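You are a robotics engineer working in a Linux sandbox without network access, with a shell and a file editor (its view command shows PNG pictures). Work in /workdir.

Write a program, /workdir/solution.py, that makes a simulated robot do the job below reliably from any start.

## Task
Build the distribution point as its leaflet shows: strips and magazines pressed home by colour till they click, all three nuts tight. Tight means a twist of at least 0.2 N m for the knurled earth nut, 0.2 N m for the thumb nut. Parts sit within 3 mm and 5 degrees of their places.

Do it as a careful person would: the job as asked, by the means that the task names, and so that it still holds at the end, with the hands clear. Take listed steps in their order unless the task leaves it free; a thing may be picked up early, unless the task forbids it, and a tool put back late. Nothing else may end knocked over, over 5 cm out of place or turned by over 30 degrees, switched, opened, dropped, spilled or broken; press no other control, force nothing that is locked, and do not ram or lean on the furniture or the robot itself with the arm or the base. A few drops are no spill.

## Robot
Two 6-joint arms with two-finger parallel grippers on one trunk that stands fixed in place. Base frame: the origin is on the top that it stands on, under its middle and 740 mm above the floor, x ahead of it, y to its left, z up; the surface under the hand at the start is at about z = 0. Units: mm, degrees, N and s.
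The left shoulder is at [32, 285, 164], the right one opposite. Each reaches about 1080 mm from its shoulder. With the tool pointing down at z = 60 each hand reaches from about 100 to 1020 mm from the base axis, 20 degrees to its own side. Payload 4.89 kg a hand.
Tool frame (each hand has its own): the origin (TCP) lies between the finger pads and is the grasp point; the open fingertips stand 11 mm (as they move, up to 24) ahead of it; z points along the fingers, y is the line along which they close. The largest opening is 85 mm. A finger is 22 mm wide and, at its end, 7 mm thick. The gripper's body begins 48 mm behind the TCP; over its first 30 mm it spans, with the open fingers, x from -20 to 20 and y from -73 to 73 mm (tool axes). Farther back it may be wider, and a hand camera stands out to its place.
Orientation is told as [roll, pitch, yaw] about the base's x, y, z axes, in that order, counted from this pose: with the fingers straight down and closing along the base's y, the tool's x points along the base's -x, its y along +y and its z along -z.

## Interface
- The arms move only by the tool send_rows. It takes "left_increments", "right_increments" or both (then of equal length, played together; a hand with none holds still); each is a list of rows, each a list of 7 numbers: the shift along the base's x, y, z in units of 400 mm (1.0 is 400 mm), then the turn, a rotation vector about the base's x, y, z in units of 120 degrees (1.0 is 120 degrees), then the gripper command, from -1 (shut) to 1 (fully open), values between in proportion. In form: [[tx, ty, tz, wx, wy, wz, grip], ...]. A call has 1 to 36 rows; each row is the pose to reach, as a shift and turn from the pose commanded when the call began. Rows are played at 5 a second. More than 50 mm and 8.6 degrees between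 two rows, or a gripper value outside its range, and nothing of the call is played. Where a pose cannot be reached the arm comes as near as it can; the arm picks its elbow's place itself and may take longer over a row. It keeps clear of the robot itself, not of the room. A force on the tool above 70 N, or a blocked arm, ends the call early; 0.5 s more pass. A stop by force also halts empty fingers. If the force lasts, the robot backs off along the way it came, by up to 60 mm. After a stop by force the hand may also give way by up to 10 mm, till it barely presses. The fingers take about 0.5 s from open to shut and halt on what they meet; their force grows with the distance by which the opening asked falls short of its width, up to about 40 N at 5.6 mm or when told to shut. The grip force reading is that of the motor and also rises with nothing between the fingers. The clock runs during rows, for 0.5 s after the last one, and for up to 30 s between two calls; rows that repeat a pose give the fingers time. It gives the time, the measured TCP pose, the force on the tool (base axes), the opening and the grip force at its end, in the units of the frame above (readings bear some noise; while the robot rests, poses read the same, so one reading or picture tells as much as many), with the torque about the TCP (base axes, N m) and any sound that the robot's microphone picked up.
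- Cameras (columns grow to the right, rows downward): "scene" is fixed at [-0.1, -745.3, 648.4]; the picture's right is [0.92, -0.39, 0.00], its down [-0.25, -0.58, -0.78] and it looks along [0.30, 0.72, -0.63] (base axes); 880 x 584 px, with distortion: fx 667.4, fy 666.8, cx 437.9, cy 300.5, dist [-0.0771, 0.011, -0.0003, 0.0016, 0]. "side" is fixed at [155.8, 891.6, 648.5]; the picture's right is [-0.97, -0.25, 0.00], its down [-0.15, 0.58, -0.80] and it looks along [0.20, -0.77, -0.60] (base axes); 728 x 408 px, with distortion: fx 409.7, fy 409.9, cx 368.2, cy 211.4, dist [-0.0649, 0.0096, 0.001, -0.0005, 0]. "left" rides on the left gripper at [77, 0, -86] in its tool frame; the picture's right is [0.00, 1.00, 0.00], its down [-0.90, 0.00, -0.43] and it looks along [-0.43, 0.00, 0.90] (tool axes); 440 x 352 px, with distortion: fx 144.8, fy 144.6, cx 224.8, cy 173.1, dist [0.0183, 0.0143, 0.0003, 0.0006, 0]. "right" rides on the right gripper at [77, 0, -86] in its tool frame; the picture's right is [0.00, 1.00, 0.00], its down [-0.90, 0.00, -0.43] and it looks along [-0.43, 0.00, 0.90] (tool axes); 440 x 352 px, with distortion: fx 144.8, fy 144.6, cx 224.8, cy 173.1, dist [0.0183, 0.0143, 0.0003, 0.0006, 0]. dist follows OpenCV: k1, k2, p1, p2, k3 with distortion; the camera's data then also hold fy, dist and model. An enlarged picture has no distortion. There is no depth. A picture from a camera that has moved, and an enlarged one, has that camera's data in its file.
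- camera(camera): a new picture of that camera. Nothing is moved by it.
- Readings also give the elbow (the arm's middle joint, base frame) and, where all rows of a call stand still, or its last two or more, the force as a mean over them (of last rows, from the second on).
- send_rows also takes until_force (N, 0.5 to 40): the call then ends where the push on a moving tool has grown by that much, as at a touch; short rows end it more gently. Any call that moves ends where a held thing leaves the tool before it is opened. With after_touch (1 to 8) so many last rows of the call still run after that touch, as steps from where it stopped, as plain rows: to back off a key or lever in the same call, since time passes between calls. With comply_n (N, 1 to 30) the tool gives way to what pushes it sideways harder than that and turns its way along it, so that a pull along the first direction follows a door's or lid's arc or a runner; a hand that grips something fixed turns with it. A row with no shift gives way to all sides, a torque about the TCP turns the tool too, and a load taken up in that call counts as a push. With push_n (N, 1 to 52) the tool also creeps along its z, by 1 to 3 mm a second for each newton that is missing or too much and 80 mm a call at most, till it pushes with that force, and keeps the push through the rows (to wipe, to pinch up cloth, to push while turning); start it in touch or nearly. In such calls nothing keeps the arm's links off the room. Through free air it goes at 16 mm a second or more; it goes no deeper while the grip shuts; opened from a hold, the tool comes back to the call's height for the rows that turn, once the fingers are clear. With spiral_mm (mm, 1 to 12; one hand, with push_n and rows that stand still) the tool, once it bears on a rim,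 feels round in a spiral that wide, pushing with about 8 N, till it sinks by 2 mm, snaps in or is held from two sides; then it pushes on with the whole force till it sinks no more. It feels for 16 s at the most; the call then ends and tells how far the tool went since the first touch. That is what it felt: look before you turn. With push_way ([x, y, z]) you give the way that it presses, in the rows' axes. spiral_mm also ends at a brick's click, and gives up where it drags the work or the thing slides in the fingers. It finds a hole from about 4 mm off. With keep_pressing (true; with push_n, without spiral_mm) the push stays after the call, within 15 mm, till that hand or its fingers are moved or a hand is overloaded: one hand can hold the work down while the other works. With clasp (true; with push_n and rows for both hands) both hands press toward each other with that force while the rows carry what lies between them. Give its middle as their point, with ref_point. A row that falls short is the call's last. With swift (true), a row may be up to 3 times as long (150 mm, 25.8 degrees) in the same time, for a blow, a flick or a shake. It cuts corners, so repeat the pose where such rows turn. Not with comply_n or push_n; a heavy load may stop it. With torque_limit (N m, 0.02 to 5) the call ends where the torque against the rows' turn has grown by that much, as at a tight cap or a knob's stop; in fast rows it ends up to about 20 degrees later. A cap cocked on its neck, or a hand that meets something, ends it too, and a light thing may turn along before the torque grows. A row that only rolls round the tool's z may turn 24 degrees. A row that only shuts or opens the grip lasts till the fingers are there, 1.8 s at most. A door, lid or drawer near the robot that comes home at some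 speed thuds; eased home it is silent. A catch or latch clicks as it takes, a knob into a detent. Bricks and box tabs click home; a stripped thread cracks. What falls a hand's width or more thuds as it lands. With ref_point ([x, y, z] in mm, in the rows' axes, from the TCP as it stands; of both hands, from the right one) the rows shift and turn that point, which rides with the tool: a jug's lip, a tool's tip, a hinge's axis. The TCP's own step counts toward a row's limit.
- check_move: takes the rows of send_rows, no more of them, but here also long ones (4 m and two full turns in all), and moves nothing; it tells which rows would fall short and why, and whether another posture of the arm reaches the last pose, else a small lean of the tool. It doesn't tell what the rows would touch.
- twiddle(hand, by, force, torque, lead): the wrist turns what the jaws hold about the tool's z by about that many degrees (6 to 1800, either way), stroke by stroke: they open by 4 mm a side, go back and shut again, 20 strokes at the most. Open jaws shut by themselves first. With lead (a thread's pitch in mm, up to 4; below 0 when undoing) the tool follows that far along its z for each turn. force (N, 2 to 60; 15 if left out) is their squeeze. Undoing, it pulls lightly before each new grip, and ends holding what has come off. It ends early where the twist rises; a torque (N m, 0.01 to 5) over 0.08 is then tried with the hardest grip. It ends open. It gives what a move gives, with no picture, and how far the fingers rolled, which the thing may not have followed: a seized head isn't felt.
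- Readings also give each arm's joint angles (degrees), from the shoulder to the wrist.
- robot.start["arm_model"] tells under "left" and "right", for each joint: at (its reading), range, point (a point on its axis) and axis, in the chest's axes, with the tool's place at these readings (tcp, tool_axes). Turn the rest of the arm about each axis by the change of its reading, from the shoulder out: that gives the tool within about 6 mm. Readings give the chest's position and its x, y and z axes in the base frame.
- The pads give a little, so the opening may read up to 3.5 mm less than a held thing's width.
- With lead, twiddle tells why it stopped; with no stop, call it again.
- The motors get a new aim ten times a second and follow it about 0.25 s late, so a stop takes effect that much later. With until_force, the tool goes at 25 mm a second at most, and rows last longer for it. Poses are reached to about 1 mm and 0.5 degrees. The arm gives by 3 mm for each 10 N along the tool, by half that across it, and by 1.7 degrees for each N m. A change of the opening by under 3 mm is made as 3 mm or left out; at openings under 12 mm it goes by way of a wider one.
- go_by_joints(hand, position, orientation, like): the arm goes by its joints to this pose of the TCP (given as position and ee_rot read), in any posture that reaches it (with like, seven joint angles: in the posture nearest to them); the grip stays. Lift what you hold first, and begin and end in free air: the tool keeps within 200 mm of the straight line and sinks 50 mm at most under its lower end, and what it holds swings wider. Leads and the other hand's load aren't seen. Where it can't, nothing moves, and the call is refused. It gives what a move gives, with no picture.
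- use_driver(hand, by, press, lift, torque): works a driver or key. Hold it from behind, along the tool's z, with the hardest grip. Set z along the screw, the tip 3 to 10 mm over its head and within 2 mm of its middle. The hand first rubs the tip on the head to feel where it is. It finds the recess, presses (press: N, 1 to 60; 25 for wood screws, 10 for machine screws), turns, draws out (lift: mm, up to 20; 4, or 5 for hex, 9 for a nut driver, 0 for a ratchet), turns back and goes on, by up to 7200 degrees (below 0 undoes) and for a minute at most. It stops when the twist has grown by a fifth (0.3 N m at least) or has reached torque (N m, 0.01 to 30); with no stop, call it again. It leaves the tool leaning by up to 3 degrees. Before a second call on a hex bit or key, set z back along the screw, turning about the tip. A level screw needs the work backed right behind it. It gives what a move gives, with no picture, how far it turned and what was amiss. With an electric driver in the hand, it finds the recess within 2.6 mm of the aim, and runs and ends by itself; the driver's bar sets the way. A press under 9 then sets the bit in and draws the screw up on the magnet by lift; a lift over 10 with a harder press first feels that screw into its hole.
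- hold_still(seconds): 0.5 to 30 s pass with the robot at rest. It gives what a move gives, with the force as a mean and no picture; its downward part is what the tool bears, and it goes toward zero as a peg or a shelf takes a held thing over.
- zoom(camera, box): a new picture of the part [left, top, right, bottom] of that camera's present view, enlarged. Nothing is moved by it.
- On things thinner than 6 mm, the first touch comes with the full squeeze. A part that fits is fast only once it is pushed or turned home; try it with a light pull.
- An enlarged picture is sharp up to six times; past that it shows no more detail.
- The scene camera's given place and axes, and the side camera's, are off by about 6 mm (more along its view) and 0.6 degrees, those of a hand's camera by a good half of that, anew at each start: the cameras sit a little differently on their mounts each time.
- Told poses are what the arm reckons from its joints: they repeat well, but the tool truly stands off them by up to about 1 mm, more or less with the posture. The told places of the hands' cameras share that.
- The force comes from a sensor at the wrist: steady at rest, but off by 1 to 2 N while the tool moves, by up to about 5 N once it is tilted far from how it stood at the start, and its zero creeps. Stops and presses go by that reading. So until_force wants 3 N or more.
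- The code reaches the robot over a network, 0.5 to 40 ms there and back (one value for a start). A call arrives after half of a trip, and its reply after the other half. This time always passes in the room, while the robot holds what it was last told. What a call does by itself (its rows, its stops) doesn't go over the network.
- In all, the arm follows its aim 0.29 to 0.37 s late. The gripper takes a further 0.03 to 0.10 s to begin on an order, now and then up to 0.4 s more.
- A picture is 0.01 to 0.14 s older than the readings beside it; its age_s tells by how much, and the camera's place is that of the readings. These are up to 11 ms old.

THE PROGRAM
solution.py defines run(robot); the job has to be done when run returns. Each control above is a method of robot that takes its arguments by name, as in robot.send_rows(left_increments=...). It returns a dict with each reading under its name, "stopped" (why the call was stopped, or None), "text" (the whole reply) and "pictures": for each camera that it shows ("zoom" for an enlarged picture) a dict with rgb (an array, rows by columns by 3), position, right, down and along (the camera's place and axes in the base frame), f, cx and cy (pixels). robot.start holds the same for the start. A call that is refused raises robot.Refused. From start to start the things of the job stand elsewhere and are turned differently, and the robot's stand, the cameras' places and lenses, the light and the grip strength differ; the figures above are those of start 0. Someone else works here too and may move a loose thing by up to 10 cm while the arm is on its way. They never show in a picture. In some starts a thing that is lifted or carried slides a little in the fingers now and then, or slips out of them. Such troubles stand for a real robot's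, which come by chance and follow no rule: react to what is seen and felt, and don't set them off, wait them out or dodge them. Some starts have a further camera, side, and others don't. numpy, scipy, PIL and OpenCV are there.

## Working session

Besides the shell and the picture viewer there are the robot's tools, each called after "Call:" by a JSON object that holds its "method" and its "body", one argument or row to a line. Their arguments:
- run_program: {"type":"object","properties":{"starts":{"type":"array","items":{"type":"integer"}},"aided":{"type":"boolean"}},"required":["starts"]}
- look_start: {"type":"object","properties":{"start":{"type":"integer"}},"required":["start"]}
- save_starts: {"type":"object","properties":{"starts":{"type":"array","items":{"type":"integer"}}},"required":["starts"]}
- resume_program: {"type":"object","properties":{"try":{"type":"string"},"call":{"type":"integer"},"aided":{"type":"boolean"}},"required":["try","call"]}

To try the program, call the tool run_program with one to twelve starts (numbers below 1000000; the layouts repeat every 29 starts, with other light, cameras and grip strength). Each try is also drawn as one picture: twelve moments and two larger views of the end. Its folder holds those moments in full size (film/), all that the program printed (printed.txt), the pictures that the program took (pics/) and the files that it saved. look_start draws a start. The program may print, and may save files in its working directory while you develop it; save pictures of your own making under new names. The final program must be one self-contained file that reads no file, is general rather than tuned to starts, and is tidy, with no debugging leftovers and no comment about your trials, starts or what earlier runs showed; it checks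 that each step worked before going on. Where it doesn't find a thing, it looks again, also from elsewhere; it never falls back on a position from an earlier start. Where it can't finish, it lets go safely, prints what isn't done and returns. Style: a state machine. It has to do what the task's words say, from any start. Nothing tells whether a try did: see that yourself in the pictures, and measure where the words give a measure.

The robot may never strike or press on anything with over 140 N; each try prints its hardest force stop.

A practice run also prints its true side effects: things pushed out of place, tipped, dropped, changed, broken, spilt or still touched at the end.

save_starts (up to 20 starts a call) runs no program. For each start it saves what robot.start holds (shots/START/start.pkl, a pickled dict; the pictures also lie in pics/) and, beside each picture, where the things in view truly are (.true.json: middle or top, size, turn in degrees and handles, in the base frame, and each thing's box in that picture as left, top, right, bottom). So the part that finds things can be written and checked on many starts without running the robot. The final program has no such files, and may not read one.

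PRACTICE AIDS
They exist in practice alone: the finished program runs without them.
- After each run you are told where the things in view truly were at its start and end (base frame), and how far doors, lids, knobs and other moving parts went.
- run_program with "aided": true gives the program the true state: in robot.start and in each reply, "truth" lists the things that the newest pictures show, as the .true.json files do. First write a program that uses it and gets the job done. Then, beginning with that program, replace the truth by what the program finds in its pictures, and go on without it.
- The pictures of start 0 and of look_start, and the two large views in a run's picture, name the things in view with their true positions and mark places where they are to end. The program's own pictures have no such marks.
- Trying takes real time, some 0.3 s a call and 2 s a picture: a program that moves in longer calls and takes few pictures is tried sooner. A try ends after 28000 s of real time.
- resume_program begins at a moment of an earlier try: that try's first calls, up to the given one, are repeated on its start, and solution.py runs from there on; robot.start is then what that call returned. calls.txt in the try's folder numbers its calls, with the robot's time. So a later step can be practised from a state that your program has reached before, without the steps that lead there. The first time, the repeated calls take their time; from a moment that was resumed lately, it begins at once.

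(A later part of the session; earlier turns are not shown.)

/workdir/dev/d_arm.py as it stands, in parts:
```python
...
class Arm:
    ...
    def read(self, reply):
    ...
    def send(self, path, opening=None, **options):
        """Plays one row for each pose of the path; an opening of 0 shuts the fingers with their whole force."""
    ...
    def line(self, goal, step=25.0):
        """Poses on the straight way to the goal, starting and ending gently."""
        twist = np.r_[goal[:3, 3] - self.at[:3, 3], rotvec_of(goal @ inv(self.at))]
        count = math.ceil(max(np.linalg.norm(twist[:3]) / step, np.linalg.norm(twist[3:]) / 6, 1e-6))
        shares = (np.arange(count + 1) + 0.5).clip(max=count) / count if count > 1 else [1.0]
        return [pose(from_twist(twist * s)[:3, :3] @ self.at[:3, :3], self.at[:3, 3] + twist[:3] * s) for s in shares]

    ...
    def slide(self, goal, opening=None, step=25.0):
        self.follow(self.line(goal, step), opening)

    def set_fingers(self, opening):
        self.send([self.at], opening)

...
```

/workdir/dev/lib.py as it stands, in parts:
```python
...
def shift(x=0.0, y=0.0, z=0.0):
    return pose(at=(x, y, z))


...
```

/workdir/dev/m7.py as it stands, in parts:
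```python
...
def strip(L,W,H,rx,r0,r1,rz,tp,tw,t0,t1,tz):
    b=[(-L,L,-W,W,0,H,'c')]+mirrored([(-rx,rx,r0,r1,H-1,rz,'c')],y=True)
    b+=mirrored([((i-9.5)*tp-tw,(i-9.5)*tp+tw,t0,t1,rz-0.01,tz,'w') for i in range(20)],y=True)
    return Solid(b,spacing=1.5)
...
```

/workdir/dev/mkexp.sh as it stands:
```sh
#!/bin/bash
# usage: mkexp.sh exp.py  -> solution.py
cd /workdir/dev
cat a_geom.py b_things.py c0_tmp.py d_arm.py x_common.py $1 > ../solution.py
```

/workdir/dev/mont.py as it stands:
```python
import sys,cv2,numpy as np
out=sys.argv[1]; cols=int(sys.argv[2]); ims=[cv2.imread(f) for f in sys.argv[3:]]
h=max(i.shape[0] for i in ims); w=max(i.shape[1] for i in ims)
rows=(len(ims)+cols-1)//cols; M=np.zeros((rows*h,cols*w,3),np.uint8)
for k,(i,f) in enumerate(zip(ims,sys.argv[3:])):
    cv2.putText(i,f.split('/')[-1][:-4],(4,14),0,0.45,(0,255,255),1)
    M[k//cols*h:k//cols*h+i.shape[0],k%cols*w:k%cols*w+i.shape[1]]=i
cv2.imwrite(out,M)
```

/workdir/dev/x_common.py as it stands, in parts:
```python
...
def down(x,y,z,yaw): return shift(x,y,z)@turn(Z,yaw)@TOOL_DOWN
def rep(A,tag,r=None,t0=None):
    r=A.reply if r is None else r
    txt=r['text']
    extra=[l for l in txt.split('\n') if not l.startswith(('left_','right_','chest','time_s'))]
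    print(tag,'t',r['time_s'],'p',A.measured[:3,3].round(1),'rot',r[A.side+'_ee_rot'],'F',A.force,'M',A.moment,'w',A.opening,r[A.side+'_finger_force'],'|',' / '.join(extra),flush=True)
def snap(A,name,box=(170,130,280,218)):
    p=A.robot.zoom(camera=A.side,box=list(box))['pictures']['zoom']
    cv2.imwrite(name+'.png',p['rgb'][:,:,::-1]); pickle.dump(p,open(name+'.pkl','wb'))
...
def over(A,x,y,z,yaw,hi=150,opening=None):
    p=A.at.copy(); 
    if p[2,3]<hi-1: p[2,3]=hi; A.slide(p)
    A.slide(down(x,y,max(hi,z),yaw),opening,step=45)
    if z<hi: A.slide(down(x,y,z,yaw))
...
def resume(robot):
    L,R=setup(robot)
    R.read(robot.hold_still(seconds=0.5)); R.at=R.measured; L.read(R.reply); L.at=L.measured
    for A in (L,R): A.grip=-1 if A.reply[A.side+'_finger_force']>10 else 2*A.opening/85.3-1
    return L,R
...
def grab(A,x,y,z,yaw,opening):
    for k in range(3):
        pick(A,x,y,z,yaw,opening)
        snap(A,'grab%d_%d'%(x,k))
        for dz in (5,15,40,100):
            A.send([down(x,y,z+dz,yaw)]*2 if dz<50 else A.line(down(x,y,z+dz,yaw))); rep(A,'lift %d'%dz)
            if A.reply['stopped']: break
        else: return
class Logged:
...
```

Call:
{"method": "resume_program", "body": {
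  "try": "011_start0",
  "call": 56
}}

```text
start 0: the program crashed; ended at 337 s after 56 calls; force stops 0; side effects: none; picture: runs/012_start0/film.png
truly, at the start (base frame, mm): distribution case middle [280.0, 115.0, 49.0], turned -90.0 degrees; cable grommet middle [413.0, -28.0, 10.0], turned -111.0 degrees; cable grommet middle [428.0, -139.0, 10.0], turned -69.0 degrees; earth bar middle [351.0, -311.0, 6.0], turned -60.0 degrees; case cover middle [280.0, 391.0, 38.0], turned 147.0 degrees; terminal strip middle [329.0, -95.0, 16.0], turned -98.0 degrees; arrester magazine middle [201.0, -259.0, 14.0], turned 9.0 degrees; terminal strip middle [124.0, -95.0, 10.0], turned 31.0 degrees; arrester magazine middle [295.0, -198.0, 14.0], turned 12.0 degrees; terminal strip middle [254.0, -92.0, 16.0], turned -90.0 degrees; arrester magazine middle [250.0, -378.0, 11.0], turned 160.0 degrees; knurled earth nut middle [445.0, 23.0, 8.0], turned -93.0 degrees; thumb nut middle [445.0, 139.0, 8.0], turned 150.0 degrees; thumb nut middle [420.0, 85.0, 8.0], turned -108.0 degrees; distribution point leaflet middle [588.0, 117.0, 133.0], turned -90.0 degrees
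truly, at the end (base frame, mm): distribution case middle [280.0, 114.0, 49.0], turned -90.0 degrees; cable grommet middle [413.0, -28.0, 10.0], turned -111.0 degrees; cable grommet middle [188.0, 50.0, 22.0], turned -90.0 degrees; earth bar middle [220.0, 114.0, 28.0], turned -90.0 degrees; case cover middle [280.0, 391.0, 38.0], turned 147.0 degrees; terminal strip middle [344.0, 114.0, 38.0], turned -90.0 degrees; arrester magazine middle [201.0, -259.0, 14.0], turned 9.0 degrees; terminal strip middle [124.0, -95.0, 10.0], turned 31.0 degrees; arrester magazine middle [295.0, -198.0, 14.0], turned 12.0 degrees; terminal strip middle [268.0, 114.0, 38.0], turned -90.0 degrees; arrester magazine middle [250.0, -378.0, 11.0], turned 160.0 degrees; knurled earth nut middle [220.0, 114.0, 42.0], turned -119.0 degrees; thumb nut middle [445.0, 139.0, 8.0], turned 150.0 degrees; thumb nut middle [420.0, 85.0, 8.0], turned -108.0 degrees; white kit box lid flap middle [100.0, -561.0, 1.0], turned to 0.0 degrees (shut 90.0, open 0.0); scrap tray middle [335.0, 635.0, 13.0], turned -93.0 degrees
truly, parts that move: white kit box lid turns from 90 (shut) to 0 (open) degrees: 0 at the start, 0 to 0 on the way, 0 at the end; white kit box lid flap turns from 90 (shut) to 0 (open) degrees: 0 at the start, 0 to 0 on the way, 0 at the end
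 as far along as the tool got
press 30 t 324.5 p [344.1 114.5  58.7] rot [-0.2, -0.3, -90.0] F [-1.2 -1.   1.3] M [ 0.   -0.09 -0.03] w 19.9 39.4 | right joints allow a turn about the tool's z of: [30.0, -310.0] / stopped in row 6 (right hand): the force on the tool changed by as much as was asked; the commanded pose now lies on the row's line, as far along as the tool got
press 40 t 326.6 p [344.2 114.7  56.3] rot [-0.1, -0.1, -89.9] F [-1.1 -0.2  0. ] M [ 0.15 -0.11  0.02] w 19.9 39.7 | right joints allow a turn about the tool's z of: [30.0, -310.0] / stopped in row 7 (right hand): the force on the tool changed by as much as was asked; the commanded pose now lies on the row's line, as far along as the tool got
pull t 327.9 p [344.2 114.7  56.3] rot [-0.1, -0.1, -89.9] F [-1.  -1.2 -0.3] M [ 0.13 -0.07  0.01] w 19.9 39.5 | right joints allow a turn about the tool's z of: [30.0, -310.0] / stopped in row 3 (right hand): the force on the tool changed by as much as was asked; the commanded pose now lies on the row's line, as far along as the tool got
open t 329.0 p [344.2 114.8  56.3] rot [-0.1, -0.1, -89.9] F [-0.62 -0.62  0.45] M [ 0.02 -0.04  0.02] w 30.0 0.0 | right joints allow a turn about the tool's z of: [30.0, -310.0]
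up t 330.9 p [343.8 114.3 150.3] rot [-0.1, -0.1, -90.0] F [-0.5 -0.2  0.1] M [ 0.01 -0.06  0.01] w 30.0 0.0 | right joints allow a turn about the tool's z of: [30.0, -310.0]
Traceback (most recent call last):
  File "solution.py", line 594, in run
    grab(R,201,-259,38,9,40)
    ~~~~^^^^^^^^^^^^^^^^^^^^
  File "solution.py", line 556, in grab
    pick(A,x,y,z,yaw,opening)
    ~~~~^^^^^^^^^^^^^^^^^^^^^
  File "solution.py", line 543, in pick
    over(A,x,y,z,yaw,opening=opening); rep(A,'at pick'); A.set_fingers(0); rep(A,'shut')
    ~~~~^^^^^^^^^^^^^^^^^^^^^^^^^^^^^
  File "solution.py", line 541, in over
    if z<hi: A.slide(down(x,y,z,yaw))
             ~~~~~~~^^^^^^^^^^^^^^^^^
  File "solution.py", line 497, in slide
    self.follow(self.line(goal, step), opening)
    ~~~~~~~~~~~^^^^^^^^^^^^^^^^^^^^^^^^^^^^^^^^
  File "solution.py", line 493, in follow
    raise Trouble(f"the {self.side} arm did not get through: {reply['stopped'] or 'it fell short'}")
<run_path>.Trouble: the right arm did not get through: it fell short
```

```bash
cd /workdir && cat > dev/sl.py <<'EOF'
import sys,re
t=open(sys.argv[1]).read().split('\n#')
a=int(sys.argv[2]) if len(sys.argv)>2 else 0; b=int(sys.argv[3]) if len(sys.argv)>3 else 10**9
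for e in t:
    e=e.lstrip('#'); n=int(e.split()[0])
    if not a<=n<=b or ' zoom ' in e[:12]: continue
    e=e.replace('\n    ',' -> ')
    for x,y in [("_increments",""),("the force on the tool changed by as much as was asked","FORCE"),("the commanded pose now lies on the row's line, as far along as the tool got",""),("the commanded pose is now the measured one","=meas"),("send_rows ",""),("position: ","p"),("ee_rot: ","r"),("mean force: ","mF"),("finger_force: ","ff"),("force: ","F"),("moment: ","M"),("width: ","w"),("time_s: ","t"),("'",""),(", ",","),(".0,",","),(".0]","]"),("stopped in row","STOP")]: e=e.replace(x,y)
    if len(sys.argv)<5: e=re.sub(r'joint angles: \[[^\]]*\];?','',e)
    print(e.strip())
EOF
python3 dev/sl.py runs/012_start0/log.txt 10 60; tail -2 runs/012_start0/log.txt;  cd runs/012_start0 && python3 ../../dev/mont.py ../../pics/m.png 4 strip_hover.png strip_touch.png strip_pushed.png strip_end.png strip2_hover.png strip2_touch.png strip2_pushed.png strip2_end.png
```

```text
10 {right: 4 rows,last [0,0,60,0,0,0,-1]} real 2.6 -> t258.4; p[253.7,-91.6,133.1]; r[0.1,-0.1,-90]; F[-0.2,-0.4,-0.6]; M[0.04,0,-0.01]; w18.1; ff40.4;
11 {right: 2 rows,last [0,0,17,0,0,0,-1]} real 2.0 -> t259.4; p[253.9,-91.6,150.2]; r[0,-0.1,-90]; F[-0.5,-0.1,-0.4]; M[0.02,-0.04,0.02]; w18.1; ff39.9;
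12 {right: 7 rows,last [13,205.5,0,0,0,1,-1]} real 2.5 -> t261.6; p[267,114,149.8]; r[0.1,0,-89]; F[-0.2,-0.6,-0.2]; M[0.08,0,0.02]; w18.1; ff40.3;
13 {right: 5 rows,last [0,0,-70,0,0,0,-1]} real 1.9 -> t263.2; p[267.1,114,80.4]; r[0.1,-0.1,-89]; F[-0.6,0,0.5]; M[-0.03,-0.07,0.03]; w18.1; ff39.4;
15 {right: 6 rows,last [0,0,-50,0,0,0,-1],until_force: 5} real 2.2 -> t264.5; p[267.4,114,75.1]; r[0.1,-0.1,-89]; F[0.3,-0.2,-0.4]; M[0,-0.01,-0.03]; w18.1; ff39.9;  STOP 2 (right hand): FORCE;
17 {right: 2 rows,last [0,0,0,0,0,0,-1],push_n: 8,spiral_mm: 3} real 39.4 -> t282.2; p[267.5,115.3,70.8]; r[-0.2,0.2,-90.4]; F[-5.6,3.4,7]; mF[-0.02,0.1,7.57]; M[0.07,-0.03,-0.02]; w18.1; ff40.2;  the right tool went since the first touch: [0.2,0.8,-0.1]
18 {right: 7 rows,last [0,0,-21,0,0,0,-1],until_force: 10} real 2.8 -> t283.4; p[267.5,115.1,70.9]; r[-0.2,0.2,-90.4]; F[-3.2,0.3,2]; M[0.03,-0.04,-0.02]; w18.1; ff39.7;  STOP 3 (right hand): FORCE;
19 {right: 7 rows,last [0,0,-21,0,0,0,-1],until_force: 15} real 2.2 -> t284.9; p[267.5,114.5,69.8]; r[-0.4,0.3,-90.4]; F[-2.5,1.5,-0.6]; M[0.07,0.06,-0.01]; w18.1; ff40.2;  heard: snap; STOP 4 (right hand): FORCE;
20 {right: 7 rows,last [0,0,-21,0,0,0,-1],until_force: 20} real 2.1 -> t286.3; p[267.6,114.5,69.8]; r[-0.4,0.3,-90.4]; F[-3.3,0.7,1.8]; M[0.06,0.05,0]; w18.1; ff39.5;  STOP 5 (right hand): FORCE;
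21 {right: 7 rows,last [0,0,-21,0,0,0,-1],until_force: 25} real 2.7 -> t287.9; p[267.6,114.5,69.8]; r[-0.4,0.3,-90.4]; F[-3.4,0.7,2]; M[0.05,0.05,0]; w18.1; ff40.0;  STOP 5 (right hand): FORCE;
22 {right: 7 rows,last [0,0,-21,0,0,0,-1],until_force: 30} real 3.0 -> t289.6; p[267.6,114.5,69.7]; r[-0.4,0.3,-90.4]; F[-3.3,1.1,1.5]; M[0.09,0.05,0.01]; w18.1; ff40.2;  STOP 6 (right hand): FORCE;
23 {right: 7 rows,last [0,0,-21,0,0,0,-1],until_force: 40} real 4.5 -> t291.7; p[267.7,114.9,68]; r[-0.5,0.5,-90.3]; F[-3.2,1.7,-0.4]; M[0.05,-0.08,-0.02]; w18.1; ff39.7;  STOP 7 (right hand): FORCE;
25 {right: 3 rows,last [0,0,3,0,0,0,-1],until_force: 5} real 1.6 -> t292.8; p[268.2,114.4,68]; r[-0.5,0.5,-90.3]; F[-3.4,1.3,1.3]; M[0,-0.03,0]; w18.1; ff39.8;  STOP 3 (right hand): FORCE;
26 {right: 1 rows,last [0,0,0,0,0,0,-0.3]} real 1.3 -> t293.9; p[269,113.8,67.9]; r[-0.2,-0.2,-90.8]; F[-0.4,-0.2,0.3]; mF[-1.02,0.14,0.63]; M[0.01,-0.06,0.01]; w30.0; ff0.0;
27 {right: 6 rows,last [0,0,82,0,0,0,-0.3]} real 1.7 -> t295.8; p[269,113.9,149.9]; r[-0.2,-0.2,-90.8]; F[-0.3,-0.1,-0.2]; M[0,-0.03,0.03]; w30.0; ff0.0;
29 {right: 7 rows,last [60,-208.9,0.1,0.18,-0.21,-7.2,-0.06]} real 2.5 -> t297.9; p[329.1,-95.3,149.7]; r[0.2,0.1,-97.8]; F[-0.6,0.2,0.2]; M[-0.04,-0.05,0.02]; w39.9; ff0.1;
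30 {right: 7 rows,last [0,0,-117,0,0,0,-0.06]} real 2.4 -> t300.0; p[329.4,-95.3,33.1]; r[0.2,0.1,-97.8]; F[-0.4,0,1.1]; M[0,-0.04,0.02]; w39.9; ff0.0;
31 {right: 1 rows,last [0,0,0,0,0,0,-1]} real 1.1 -> t301.1; p[329.4,-95.3,33.2]; r[0.2,0.1,-97.8]; F[-0.4,0.2,1]; mF[-0.45,-0.14,1.19]; M[-0.01,-0.04,0.03]; w19.9; ff39.9;
33 {right: 2 rows,last [0,0,5,0,-0,-0,-1]} real 1.4 -> t302.2; p[329.1,-95,37.8]; r[0.2,0.1,-97.8]; F[-0.7,-0.4,-0.3]; M[0.04,-0.08,0]; w19.9; ff40.0;
34 {right: 2 rows,last [0,0,10,0,0,0,-1]} real 1.7 -> t303.4; p[329,-95.2,48.5]; r[0.2,0.1,-97.8]; F[-0.7,0.1,-0.3]; M[-0.01,-0.07,0.01]; w19.9; ff39.4;
35 {right: 2 rows,last [0,0,25,0,0,0,-1]} real 1.2 -> t304.4; p[328.7,-95.4,73.4]; r[0.2,0.1,-97.8]; F[-0.8,-0.3,-0.7]; M[0.03,-0.09,-0.03]; w19.9; ff39.4;
36 {right: 4 rows,last [0,0,60,0,0,0,-1]} real 1.7 -> t305.9; p[329.4,-95.5,133.5]; r[0.2,0.1,-97.8]; F[-0.4,-0.1,-0.7]; M[0,-0.03,-0.01]; w19.9; ff39.3;
37 {right: 2 rows,last [0,0,17,0,0,0,-1]} real 1.6 -> t307.0; p[329.3,-95.8,150.3]; r[0.2,0.1,-97.8]; F[-0.3,-0.2,-0.3]; M[0.01,-0.04,0.01]; w19.9; ff39.5;
38 {right: 7 rows,last [14,210,0,0,0,9,-1]} real 2.5 -> t309.1; p[342.5,114.9,150.4]; r[-0.1,0.3,-88.9]; F[-0.5,-0.6,-0.5]; M[0.05,-0.06,0.02]; w19.9; ff40.4;
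39 {right: 5 rows,last [0,0,-70,0,0,0,-1]} real 2.1 -> t310.8; p[342.9,114.7,80.2]; r[-0.1,0.3,-88.9]; F[-0.2,-0.4,0.4]; M[0.02,-0.01,0.01]; w19.9; ff39.1;
41 {right: 6 rows,last [0,0,-50,0,0,-0,-1],until_force: 5} real 2.2 -> t312.4; p[343.3,115.1,65.6]; r[0,0.4,-88.9]; F[-0.9,-0.4,1]; M[0.01,-0.12,0]; w19.9; ff40.0;  STOP 4 (right hand): FORCE;
43 {right: 2 rows,last [0,0,0,0,0,0,-1],push_n: 8,spiral_mm: 3} real 9.8 -> t317.0; p[344.1,114.3,60]; r[-0.2,-0.3,-89.9]; F[-0.9,-0.4,1.4]; mF[-2.19,-2.13,6.53]; M[0.01,-0.1,0.01]; w19.9; ff40.1;  the right tool went since the first touch: [0.9,-0.6,-5.3]; STOP 2 (right hand): it sank and bears again,or is held from two sides; =meas
44 {right: 7 rows,last [0,0,-21,0,0,0,-1],until_force: 10} real 3.0 -> t318.2; p[344.2,114.4,60]; r[-0.2,-0.3,-90]; F[-0.7,-0.2,1.5]; M[0,-0.06,-0.03]; w19.9; ff40.0;  STOP 3 (right hand): FORCE;
45 {right: 7 rows,last [0,0,-21,0,0,0,-1],until_force: 15} real 2.6 -> t319.6; p[344.2,114.5,59.9]; r[-0.2,-0.3,-90]; F[-0.8,-0.4,1.6]; M[0,-0.1,-0.03]; w19.9; ff40.0;  STOP 4 (right hand): FORCE;
46 {right: 7 rows,last [0,0,-21,0,0,0,-1],until_force: 20} real 3.0 -> t321.1; p[344.2,114.5,59.9]; r[-0.2,-0.3,-90]; F[-0.4,-0.4,1.6]; M[-0.01,-0.05,-0.03]; w19.9; ff40.1;  STOP 5 (right hand): FORCE;
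47 {right: 7 rows,last [0,0,-21,0,0,0,-1],until_force: 25} real 3.0 -> t322.7; p[344.1,114.5,58.7]; r[-0.2,-0.3,-90]; F[-1.3,-1.6,0]; M[0.01,-0.07,-0.03]; w19.9; ff39.7;  heard: snap; STOP 5 (right hand): FORCE;
48 {right: 7 rows,last [0,0,-21,0,0,0,-1],until_force: 30} real 2.7 -> t324.5; p[344.1,114.5,58.7]; r[-0.2,-0.3,-90]; F[-1.2,-1,1.3]; M[0,-0.09,-0.03]; w19.9; ff39.4;  STOP 6 (right hand): FORCE;
49 {right: 7 rows,last [0,0,-21,0,0,0,-1],until_force: 40} real 3.6 -> t326.6; p[344.2,114.7,56.3]; r[-0.1,-0.1,-89.9]; F[-1.1,-0.2,0]; M[0.15,-0.11,0.02]; w19.9; ff39.7;  STOP 7 (right hand): FORCE;
51 {right: 3 rows,last [0,0,3,0,0,0,-1],until_force: 5} real 2.8 -> t327.9; p[344.2,114.7,56.3]; r[-0.1,-0.1,-89.9]; F[-1,-1.2,-0.3]; M[0.13,-0.07,0.01]; w19.9; ff39.5;  STOP 3 (right hand): FORCE;
52 {right: 1 rows,last [0,0,0,0,0,0,-0.3]} real 1.6 -> t329.0; p[344.2,114.8,56.3]; r[-0.1,-0.1,-89.9]; F[-0.5,-0.2,0.6]; mF[-0.62,-0.62,0.45]; M[0.02,-0.04,0.02]; w30.0; ff0.0;
53 {right: 6 rows,last [0,0,93.7,0,0,0,-0.3]} real 1.6 -> t330.9; p[343.8,114.3,150.3]; r[-0.1,-0.1,-90]; F[-0.5,-0.2,0.1]; M[0.01,-0.06,0.01]; w30.0; ff0.0;
55 {right: 19 rows,last [-142.8,-373.3,-0.3,0.16,0.01,99,-0.06]} real 4.3 -> t335.4; p[201.3,-259.2,150]; r[-0.2,-0.1,9.1]; F[-0.3,0.3,0.4]; M[-0.05,0,0.02]; w39.9; ff0.1;
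56 {right: 7 rows,last [0,0,-112,0,-0,0,-0.06]} real 2.2 -> t336.7; p[201.9,-258.8,114.6]; r[-0.3,-0.1,9.1]; F[-0.6,-0.3,0.8]; M[0.02,-0.07,0.02]; w39.9; ff0.1;  right hand out of reach,approached as far as the arm can: row 3 (row 3: the arm would meet the robots body; short by 21.0 mm and 0.0 degrees)
#56 send_rows {'right_increments': '7 rows, last [0.0, 0.0, -112.0, 0.0, -0.0, 0.0, -0.06]'} real 2.2
    time_s: 336.7; position: [201.9, -258.8, 114.6]; ee_rot: [-0.3, -0.1, 9.1]; force: [-0.6, -0.3, 0.8]; moment: [0.02, -0.07, 0.02]; width: 39.9; finger_force: 0.1; joint angles: [10.4, -47.2, 0.0, 151.4, 104.2, 90.3, 1.3]; right hand out of reach, approached as far as the arm can: row 3 (row 3: the arm would meet the robot's body; short by 21.0 mm and 0.0 degrees)
```

View /workdir/pics/m.png

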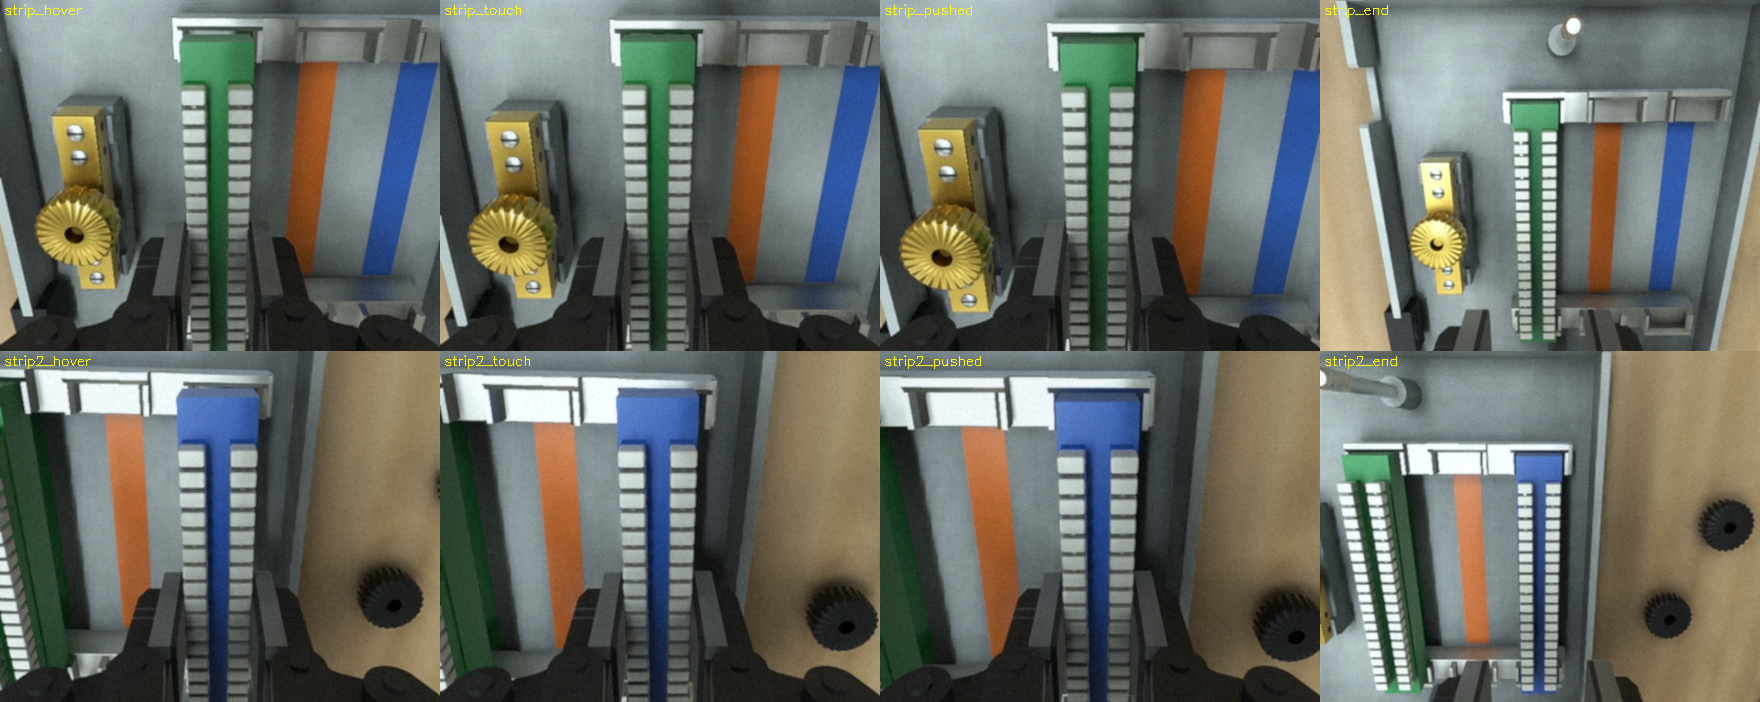

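```bash
cd /workdir && python3 dev/sl.py runs/012_start0/log.txt 1 9; tail -3 runs/012_start0/calls.txt; cd dev && cat > x6.py <<'EOF'
def up(A,z=150):
    p=A.at.copy(); p[2,3]=z; A.send(A.line(p)+[p]); rep(A,'up'); A.at=A.measured
def seat(A,tag,x,y,z0,z1,yaw,zs):
    over(A,x,y,z0+5,yaw); snap(A,tag+'_hover',(150,110,300,230))
    A.send([down(x,y,z,yaw) for z in np.linspace(z0,z1,6)],until_force=5); rep(A,'touch'); snap(A,tag+'_touch',(150,110,300,230))
    if A.at[2,3]>zs: A.send([A.at]*2,push_n=8,spiral_mm=3); rep(A,'spiral')
    for f in (10,15,20,25,30):
        A.send([shift(z=-k*3)@A.at for k in range(1,8)],until_force=f); rep(A,'press %d'%f)
    snap(A,tag+'_pushed',(150,110,300,230))
    A.send([shift(z=k*1)@A.at for k in range(1,4)],until_force=5); rep(A,'pull')
    A.set_fingers(32); rep(A,'open')
    up(A)
    snap(A,tag+'_end',(150,80,300,200))
def run(robot):
    robot=Logged(robot)
    L,R=resume(robot)
    up(R,250); R.slide(down(400,-600,300,0),step=45)
    L.slide(down(350,100,250,0),step=45)
    grab(L,201,-259,38,9,40)
    seat(L,'mag',344,114,95,50,-90,79)
    grab(L,280,391,82,147-180,40)
    up(L,230)
    over(L,280,114,190,-90,hi=230); snap(L,'cover_hover',(80,20,380,260))
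    L.send([down(280,114,z,-90) for z in np.linspace(180,100,12)],until_force=5); rep(L,'touch'); snap(L,'cover_touch',(80,20,380,260))
    if L.at[2,3]>116: L.send([L.at]*2,push_n=8,spiral_mm=4); rep(L,'spiral')
    L.send([shift(z=-k*4)@L.at for k in range(1,10)],until_force=12); rep(L,'press'); snap(L,'cover_pressed',(80,20,380,260))
    L.set_fingers(32); up(L,200)
    grab(L,445,139,28,0,45); up(L,190)
    over(L,280,201,135,0,hi=190); snap(L,'nut_hover')
    L.send([down(280,201,z,0) for z in np.linspace(130,105,6)],until_force=5); rep(L,'nut down'); snap(L,'nut_down')
    for k in range(3):
        L.read(robot.twiddle(hand='left',by=1800,force=15,torque=0.3,lead=1.0)); L.at=L.measured; rep(L,'twiddle')
        snap(L,'nut_tw%d'%k)
        if L.reply['stopped'] or L.reply.get('fingers rolled',0)<1700: break
    L.grip=0; up(L,220)
EOF
./mkexp.sh x6.py
```

```text
1 hold_still {seconds: 0.5} real 0.7 -> t247.3; p[187.8,46.3,139]; r[-0.6,-1.3,-89.3]; F[-0.3,-0.1,0]; mF[-0.48,-0.22,0.02]; M[0.02,-0.03,0.01]; w27.5; ff0.1;
2 {right: 2 rows,last [0,0,11,0,0,0,-0.36]} real 0.8 -> t248.4; p[187.7,46.3,149.7]; r[-0.6,-1.3,-89.3]; F[-0.6,-0.4,-0.3]; M[0.02,-0.06,0.01]; w27.5; ff0.2;
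3 {right: 6 rows,last [66.2,-138.3,0,1.3,-0.59,-0.69,-0.06]} real 1.4 -> t250.3; p[254,-91.1,149.8]; r[0,-0.1,-90]; F[-0.5,-0.5,-0.1]; M[0.04,-0.06,0.02]; w39.7; ff0.0;
4 {right: 7 rows,last [0,0,-117,0,0,0,-0.06]} real 1.5 -> t252.4; p[253.5,-91.5,33.1]; r[0.1,-0.1,-90]; F[-0.2,-0.1,0.7]; M[0.01,0.01,-0.01]; w39.7; ff0.1;
5 {right: 1 rows,last [0,0,0,0,0,0,-1]} real 1.6 -> t253.5; p[253.5,-91.5,33.3]; r[0.1,-0.1,-90]; F[-0.3,0.1,1.3]; mF[-0.26,-0.04,1.16]; M[-0.02,-0.01,0.01]; w19.9; ff39.9;
7 {right: 2 rows,last [0,0,5,-0,0,0,-1]} real 1.4 -> t254.7; p[253.2,-91.5,37.7]; r[0,-0.1,-90]; F[-0.2,-0.3,-0.2]; M[0.03,-0.01,0.01]; w19.9; ff39.1;
8 {right: 2 rows,last [0,0,10,0,0,0,-1]} real 1.2 -> t255.8; p[254,-91.8,47.9]; r[0.1,0,-90]; F[-0.4,-0.2,-0.2]; M[0.04,-0.03,0.01]; w18.1; ff40.5;
9 {right: 2 rows,last [0,0,25,0,0,0,-1]} real 1.4 -> t256.9; p[253.8,-91.9,73.5]; r[0.1,-0.1,-90]; F[-0.5,-0.4,-0.2]; M[0.04,-0.06,0]; w18.1; ff40.0;
110 330.9 s zoom
111 335.4 s send_rows
112 336.7 s send_rows
```

Call:
{"method": "resume_program", "body": {
  "try": "012_start0",
  "call": 112
}}

```text
start 0: the program crashed; ended at 350 s after 5 calls; force stops 0; side effects: none; picture: runs/013_start0/film.png
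truly, at the start (base frame, mm): distribution case middle [280.0, 115.0, 49.0], turned -90.0 degrees; cable grommet middle [413.0, -28.0, 10.0], turned -111.0 degrees; cable grommet middle [428.0, -139.0, 10.0], turned -69.0 degrees; earth bar middle [351.0, -311.0, 6.0], turned -60.0 degrees; case cover middle [280.0, 391.0, 38.0], turned 147.0 degrees; terminal strip middle [329.0, -95.0, 16.0], turned -98.0 degrees; arrester magazine middle [201.0, -259.0, 14.0], turned 9.0 degrees; terminal strip middle [124.0, -95.0, 10.0], turned 31.0 degrees; arrester magazine middle [295.0, -198.0, 14.0], turned 12.0 degrees; terminal strip middle [254.0, -92.0, 16.0], turned -90.0 degrees; arrester magazine middle [250.0, -378.0, 11.0], turned 160.0 degrees; knurled earth nut middle [445.0, 23.0, 8.0], turned -93.0 degrees; thumb nut middle [445.0, 139.0, 8.0], turned 150.0 degrees; thumb nut middle [420.0, 85.0, 8.0], turned -108.0 degrees; distribution point leaflet middle [588.0, 117.0, 133.0], turned -90.0 degrees
truly, at the end (base frame, mm): distribution case middle [275.0, 116.0, 49.0], turned -90.0 degrees; cable grommet middle [413.0, -28.0, 10.0], turned -111.0 degrees; cable grommet middle [184.0, 51.0, 22.0], turned -89.0 degrees; earth bar middle [215.0, 116.0, 28.0], turned -89.0 degrees; case cover middle [280.0, 391.0, 38.0], turned 147.0 degrees; terminal strip middle [339.0, 117.0, 38.0], turned -89.0 degrees; arrester magazine middle [201.0, -259.0, 14.0], turned 9.0 degrees; terminal strip middle [124.0, -95.0, 10.0], turned 31.0 degrees; arrester magazine middle [295.0, -198.0, 14.0], turned 12.0 degrees; terminal strip middle [263.0, 116.0, 38.0], turned -90.0 degrees; arrester magazine middle [250.0, -378.0, 11.0], turned 160.0 degrees; knurled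 earth nut middle [215.0, 116.0, 42.0], turned -119.0 degrees; thumb nut middle [445.0, 139.0, 8.0], turned 150.0 degrees; thumb nut middle [420.0, 85.0, 8.0], turned -108.0 degrees; white kit box right lid wing middle [208.0, -670.0, 1.0], turned to 0.0 degrees (shut 90.0, open 0.0); white kit box right back ear middle [217.0, -791.0, 1.0], turned to 0.0 degrees (shut 90.0, open 0.0)
truly, parts that move: white kit box right lid wing turns from 90 (shut) to 0 (open) degrees: 0 at the start, 0 to 0 on the way, 0 at the end; white kit box right back ear turns from 90 (shut) to 0 (open) degrees: 0 at the start, 0 to 0 on the way, 0 at the end
up t 341.3 p [ 196.3 -253.2  250. ] rot [0.3, -0.3, 9.3] F [-0.4  0.  -0.1] M [-0.04 -0.05  0.  ] w 39.9 0.0 | right joints allow a turn about the tool's z of: [170.0, -170.0]
Traceback (most recent call last):
  File "solution.py", line 592, in run
    grab(L,201,-259,38,9,40)
    ~~~~^^^^^^^^^^^^^^^^^^^^
  File "solution.py", line 556, in grab
    pick(A,x,y,z,yaw,opening)
    ~~~~^^^^^^^^^^^^^^^^^^^^^
  File "solution.py", line 543, in pick
    over(A,x,y,z,yaw,opening=opening); rep(A,'at pick'); A.set_fingers(0); rep(A,'shut')
    ~~~~^^^^^^^^^^^^^^^^^^^^^^^^^^^^^
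  File "solution.py", line 540, in over
    A.slide(down(x,y,max(hi,z),yaw),opening,step=45)
    ~~~~~~~^^^^^^^^^^^^^^^^^^^^^^^^^^^^^^^^^^^^^^^^^
  File "solution.py", line 497, in slide
    self.follow(self.line(goal, step), opening)
    ~~~~~~~~~~~^^^^^^^^^^^^^^^^^^^^^^^^^^^^^^^^
  File "solution.py", line 493, in follow
    raise Trouble(f"the {self.side} arm did not get through: {reply['stopped'] or 'it fell short'}")
<run_path>.Trouble: the left arm did not get through: it fell short
```

```bash
cd /workdir && python3 dev/sl.py runs/013_start0/log.txt 1 9 j; diff <(cut -d' ' -f1-4 runs/012_start0/calls.txt) <(cut -d' ' -f1-4 runs/013_start0/calls.txt) | head -20
```

```text
1 hold_still {seconds: 0.5} real 1.3 -> t339.0; p[195.7,-252.5,116.1]; r[0.3,-0.3,9.3]; F[-0.6,-0.6,0.7]; mF[-0.65,-0.47,0.67]; M[0.02,-0.07,0.02]; w39.7; ff0.1; joint angles: [12.1,-47.7,0,151.4,103.9,89.7,2.8]
2 {right: 8 rows,last [0,0,133.9,0,0,0,-0.07]} real 2.6 -> t341.3; p[196.3,-253.2,250]; r[0.3,-0.3,9.3]; F[-0.4,0,-0.1]; M[-0.04,-0.05,0]; w39.9; ff0.0; joint angles: [11.9,-49.4,0,131.9,82.9,89.7,2.6]
3 {right: 12 rows,last [203.7,-346.8,50,-0.32,0.27,-9.3,-0.07]} real 3.6 -> t344.4; p[399.6,-599.5,300]; r[-0.1,0.1,0.1]; F[-0.5,-0.1,0.5]; M[-0.03,-0.05,0.01]; w39.9; ff0.1; joint angles: [-48.2,-18,0,111.8,93.8,90.1,-48.3]
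4 {left: 13 rows,last [-70.1,-460,-129.6,0,0,-0.1,1]} real 3.8 -> t347.7; p[349.7,99.8,250]; r[0,0,0.1]; F[0,0.4,0]; M[-0.06,0.01,0.02]; w85.3; ff0.1; joint angles: [29.8,-9.6,0,113,103.4,90,29.9]
5 {left: 11 rows,last [-149,-359,-100,0,0,9,-0.06]} real 3.7 -> t350.1; p[228,-193.4,167.8]; r[0.4,-0.2,7.3]; F[0.2,0.2,0.4]; M[-0.02,0.05,0.02]; w39.9; ff0.0; joint angles: [62.6,22.1,0,90,111.8,90.3,69.9]; left hand out of reach,approached as far as the arm can: row 8 (row 8: the arm would meet the other arm; short by 7.0 mm and 0.0 degrees)
71,112c71,117
< 71 264.5 s send_rows
< 72 264.5 s zoom
< 73 282.2 s send_rows
< 74 283.4 s send_rows
< 75 284.9 s send_rows
< 76 286.3 s send_rows
< 77 287.9 s send_rows
< 78 289.6 s send_rows
< 79 291.7 s send_rows
< 80 291.7 s zoom
< 81 292.8 s send_rows
< 82 293.9 s send_rows
< 83 295.8 s send_rows
< 84 295.8 s zoom
< 85 297.9 s send_rows
< 86 300.0 s send_rows
< 87 301.1 s send_rows
< 88 301.1 s zoom
< 89 302.2 s send_rows
```

```bash
cd /workdir/dev && python3 - <<'EOF'
s=open('x6.py').read()
i=s.index('def run')
s=s[:i]+'''def run(robot):
    robot=Logged(robot)
    L,R=resume(robot)
    up(R,200)
    grab(R,295,-198,38,12,40)
    seat(R,'mag',339,116.5,95,50,-89.5,79)
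    R.slide(down(400,-450,300,0),step=45)
    grab(L,280,391,82,147-180,40)
    up(L,230)
    over(L,275,116,190,-90,hi=230); snap(L,'cover_hover',(80,20,380,260))
    L.send([down(275,116,z,-90) for z in np.linspace(180,100,12)],until_force=5); rep(L,'touch'); snap(L,'cover_touch',(80,20,380,260))
    if L.at[2,3]>116: L.send([L.at]*2,push_n=8,spiral_mm=4); rep(L,'spiral')
    L.send([shift(z=-k*4)@L.at for k in range(1,10)],until_force=12); rep(L,'press'); snap(L,'cover_pressed',(80,20,380,260))
    x,y=L.at[:2,3]
    L.set_fingers(32); up(L,200)
    grab(L,445,139,28,0,45); up(L,190)
    over(L,x,y+87,135,0,hi=190); snap(L,'nut_hover')
    L.send([down(x,y+87,z,0) for z in np.linspace(130,105,6)],until_force=5); rep(L,'nut down'); snap(L,'nut_down')
    for k in range(3):
        L.read(robot.twiddle(hand='left',by=1800,force=15,torque=0.3,lead=1.0)); L.at=L.measured; rep(L,'twiddle')
        snap(L,'nut_tw%d'%k)
        if L.reply['stopped'] or L.reply.get('fingers rolled',0)<1700: break
    L.grip=0; up(L,220)
'''
open('x6.py','w').write(s)
EOF
./mkexp.sh x6.py
```

```text
(no output)
```

Call:
{"method": "resume_program", "body": {
  "try": "012_start0",
  "call": 112
}}

```text
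start 0: the program ran to its end; ended at 462 s after 64 calls; force stops 0; side effects: none; picture: runs/014_start0/film.png
truly, at the start (base frame, mm): distribution case middle [280.0, 115.0, 49.0], turned -90.0 degrees; cable grommet middle [413.0, -28.0, 10.0], turned -111.0 degrees; cable grommet middle [428.0, -139.0, 10.0], turned -69.0 degrees; earth bar middle [351.0, -311.0, 6.0], turned -60.0 degrees; case cover middle [280.0, 391.0, 38.0], turned 147.0 degrees; terminal strip middle [329.0, -95.0, 16.0], turned -98.0 degrees; arrester magazine middle [201.0, -259.0, 14.0], turned 9.0 degrees; terminal strip middle [124.0, -95.0, 10.0], turned 31.0 degrees; arrester magazine middle [295.0, -198.0, 14.0], turned 12.0 degrees; terminal strip middle [254.0, -92.0, 16.0], turned -90.0 degrees; arrester magazine middle [250.0, -378.0, 11.0], turned 160.0 degrees; knurled earth nut middle [445.0, 23.0, 8.0], turned -93.0 degrees; thumb nut middle [445.0, 139.0, 8.0], turned 150.0 degrees; thumb nut middle [420.0, 85.0, 8.0], turned -108.0 degrees; distribution point leaflet middle [588.0, 117.0, 133.0], turned -90.0 degrees
truly, at the end (base frame, mm): distribution case middle [277.0, 117.0, 49.0], turned -89.0 degrees; cable grommet middle [413.0, -28.0, 10.0], turned -111.0 degrees; cable grommet middle [185.0, 51.0, 22.0], turned -90.0 degrees; earth bar middle [217.0, 117.0, 28.0], turned -89.0 degrees; case cover middle [265.0, 81.0, 79.0], turned 90.0 degrees; terminal strip middle [341.0, 118.0, 38.0], turned -89.0 degrees; arrester magazine middle [201.0, -259.0, 14.0], turned 9.0 degrees; terminal strip middle [124.0, -95.0, 10.0], turned 31.0 degrees; arrester magazine middle [341.0, 118.0, 57.0], turned -89.0 degrees; terminal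 strip middle [265.0, 117.0, 38.0], turned -89.0 degrees; arrester magazine middle [250.0, -378.0, 11.0], turned 160.0 degrees; knurled earth nut middle [217.0, 116.0, 42.0], turned -119.0 degrees; thumb nut middle [230.0, 202.0, 13.0], turned 148.0 degrees; thumb nut middle [420.0, 85.0, 8.0], turned -108.0 degrees; distribution point leaflet middle [588.0, 117.0, 133.0], turned -90.0 degrees; white kit box right lid wing middle [208.0, -670.0, 1.0], turned to 0.0 degrees (shut 90.0, open 0.0)
truly, parts that move: white kit box lid flap turns from 90 (shut) to 0 (open) degrees: 0 at the start, 0 to 0 on the way, 0 at the end; white kit box right lid wing turns from 90 (shut) to 0 (open) degrees: 0 at the start, 0 to 0 on the way, 0 at the end
 and bears again, or is held from two sides; the commanded pose is now the measured one
press t 415.8 p [275.6 111.5 170.7] rot [-0.4, 0.3, -89.6] F [ 0.7 -3.8 -4.2] M [-0.35 -0.08 -0.05] w 14.1 40.0 | left joints allow a turn about the tool's z of: [120.0, -230.0] / stopped in row 3 (left hand): the force on the tool changed by as much as was asked; the commanded pose now lies on the row's line, as far along as the tool got
up t 418.9 p [275.6 112.7 200.3] rot [-0.2, 0.9, -89.7] F [ 0.3 -0.2 -0.6] M [0.03 0.04 0.01] w 31.5 0.0 | left joints allow a turn about the tool's z of: [120.0, -230.0]
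at pick t 425.1 p [444.6 139.2  28.1] rot [0.0, 0.1, 0.1] F [0.1 0.  1.1] M [0.   0.03 0.03] w 45.6 0.1 | left joints allow a turn about the tool's z of: [190.0, -150.0]
shut t 426.8 p [444.6 139.2  28.1] rot [0.0, 0.1, 0.1] F [-0.01 -0.02  0.92] M [0.04 0.01 0.02] w 26.0 39.9 | left joints allow a turn about the tool's z of: [190.0, -150.0]
lift 5 t 428.0 p [444.5 139.3  33.1] rot [0.0, 0.1, 0.1] F [0.2 0.1 0.1] M [0.   0.02 0.  ] w 26.0 39.8 | left joints allow a turn about the tool's z of: [190.0, -150.0]
lift 15 t 429.1 p [444.4 139.1  43.3] rot [0.0, 0.1, 0.1] F [-0.1 -0.5  0.2] M [ 0.07 -0.03  0.  ] w 26.0 39.4 | left joints allow a turn about the tool's z of: [190.0, -150.0]
lift 40 t 430.2 p [444.3 139.1  68.3] rot [0.0, 0.1, 0.1] F [ 0.3 -0.7  0. ] M [0.12 0.06 0.01] w 26.0 39.8 | left joints allow a turn about the tool's z of: [190.0, -150.0]
lift 100 t 431.7 p [444.7 139.2 128.4] rot [0.0, 0.1, 0.1] F [ 0.1 -0.2  0.1] M [0.03 0.03 0.01] w 26.0 39.4 | left joints allow a turn about the tool's z of: [190.0, -150.0]
up t 433.4 p [444.3 139.1 189.9] rot [0.0, 0.1, 0.1] F [0.1 0.  0.3] M [0.01 0.   0.  ] w 26.0 39.2 | left joints allow a turn about the tool's z of: [190.0, -150.0]
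nut down t 438.4 p [276.6 198.6 126. ] rot [0.0, 0.1, 0.1] F [ 0.6 -0.4  1.5] M [0.03 0.01 0.02] w 26.0 39.3 | left joints allow a turn about the tool's z of: [190.0, -150.0] / stopped in row 4 (left hand): the force on the tool changed by as much as was asked; the commanded pose now lies on the row's line, as far along as the tool got
twiddle t 459.7 p [275.4 198.8 122.5] rot [-0.1, 0.0, 10.0] F [ 1.21 -0.29  0.26] M [0.1  0.16 0.02] w 0.0 32.8 | fingers rolled: 170.0 / strokes: 2 / stopped: the grip shut on nothing
up t 461.6 p [275.4 198.9 220.3] rot [-0.2, -0.1, 10.0] F [ 1.  -0.2 -0.3] M [0.03 0.14 0.01] w 42.4 0.0 | left joints allow a turn about the tool's z of: [200.0, -140.0]
```

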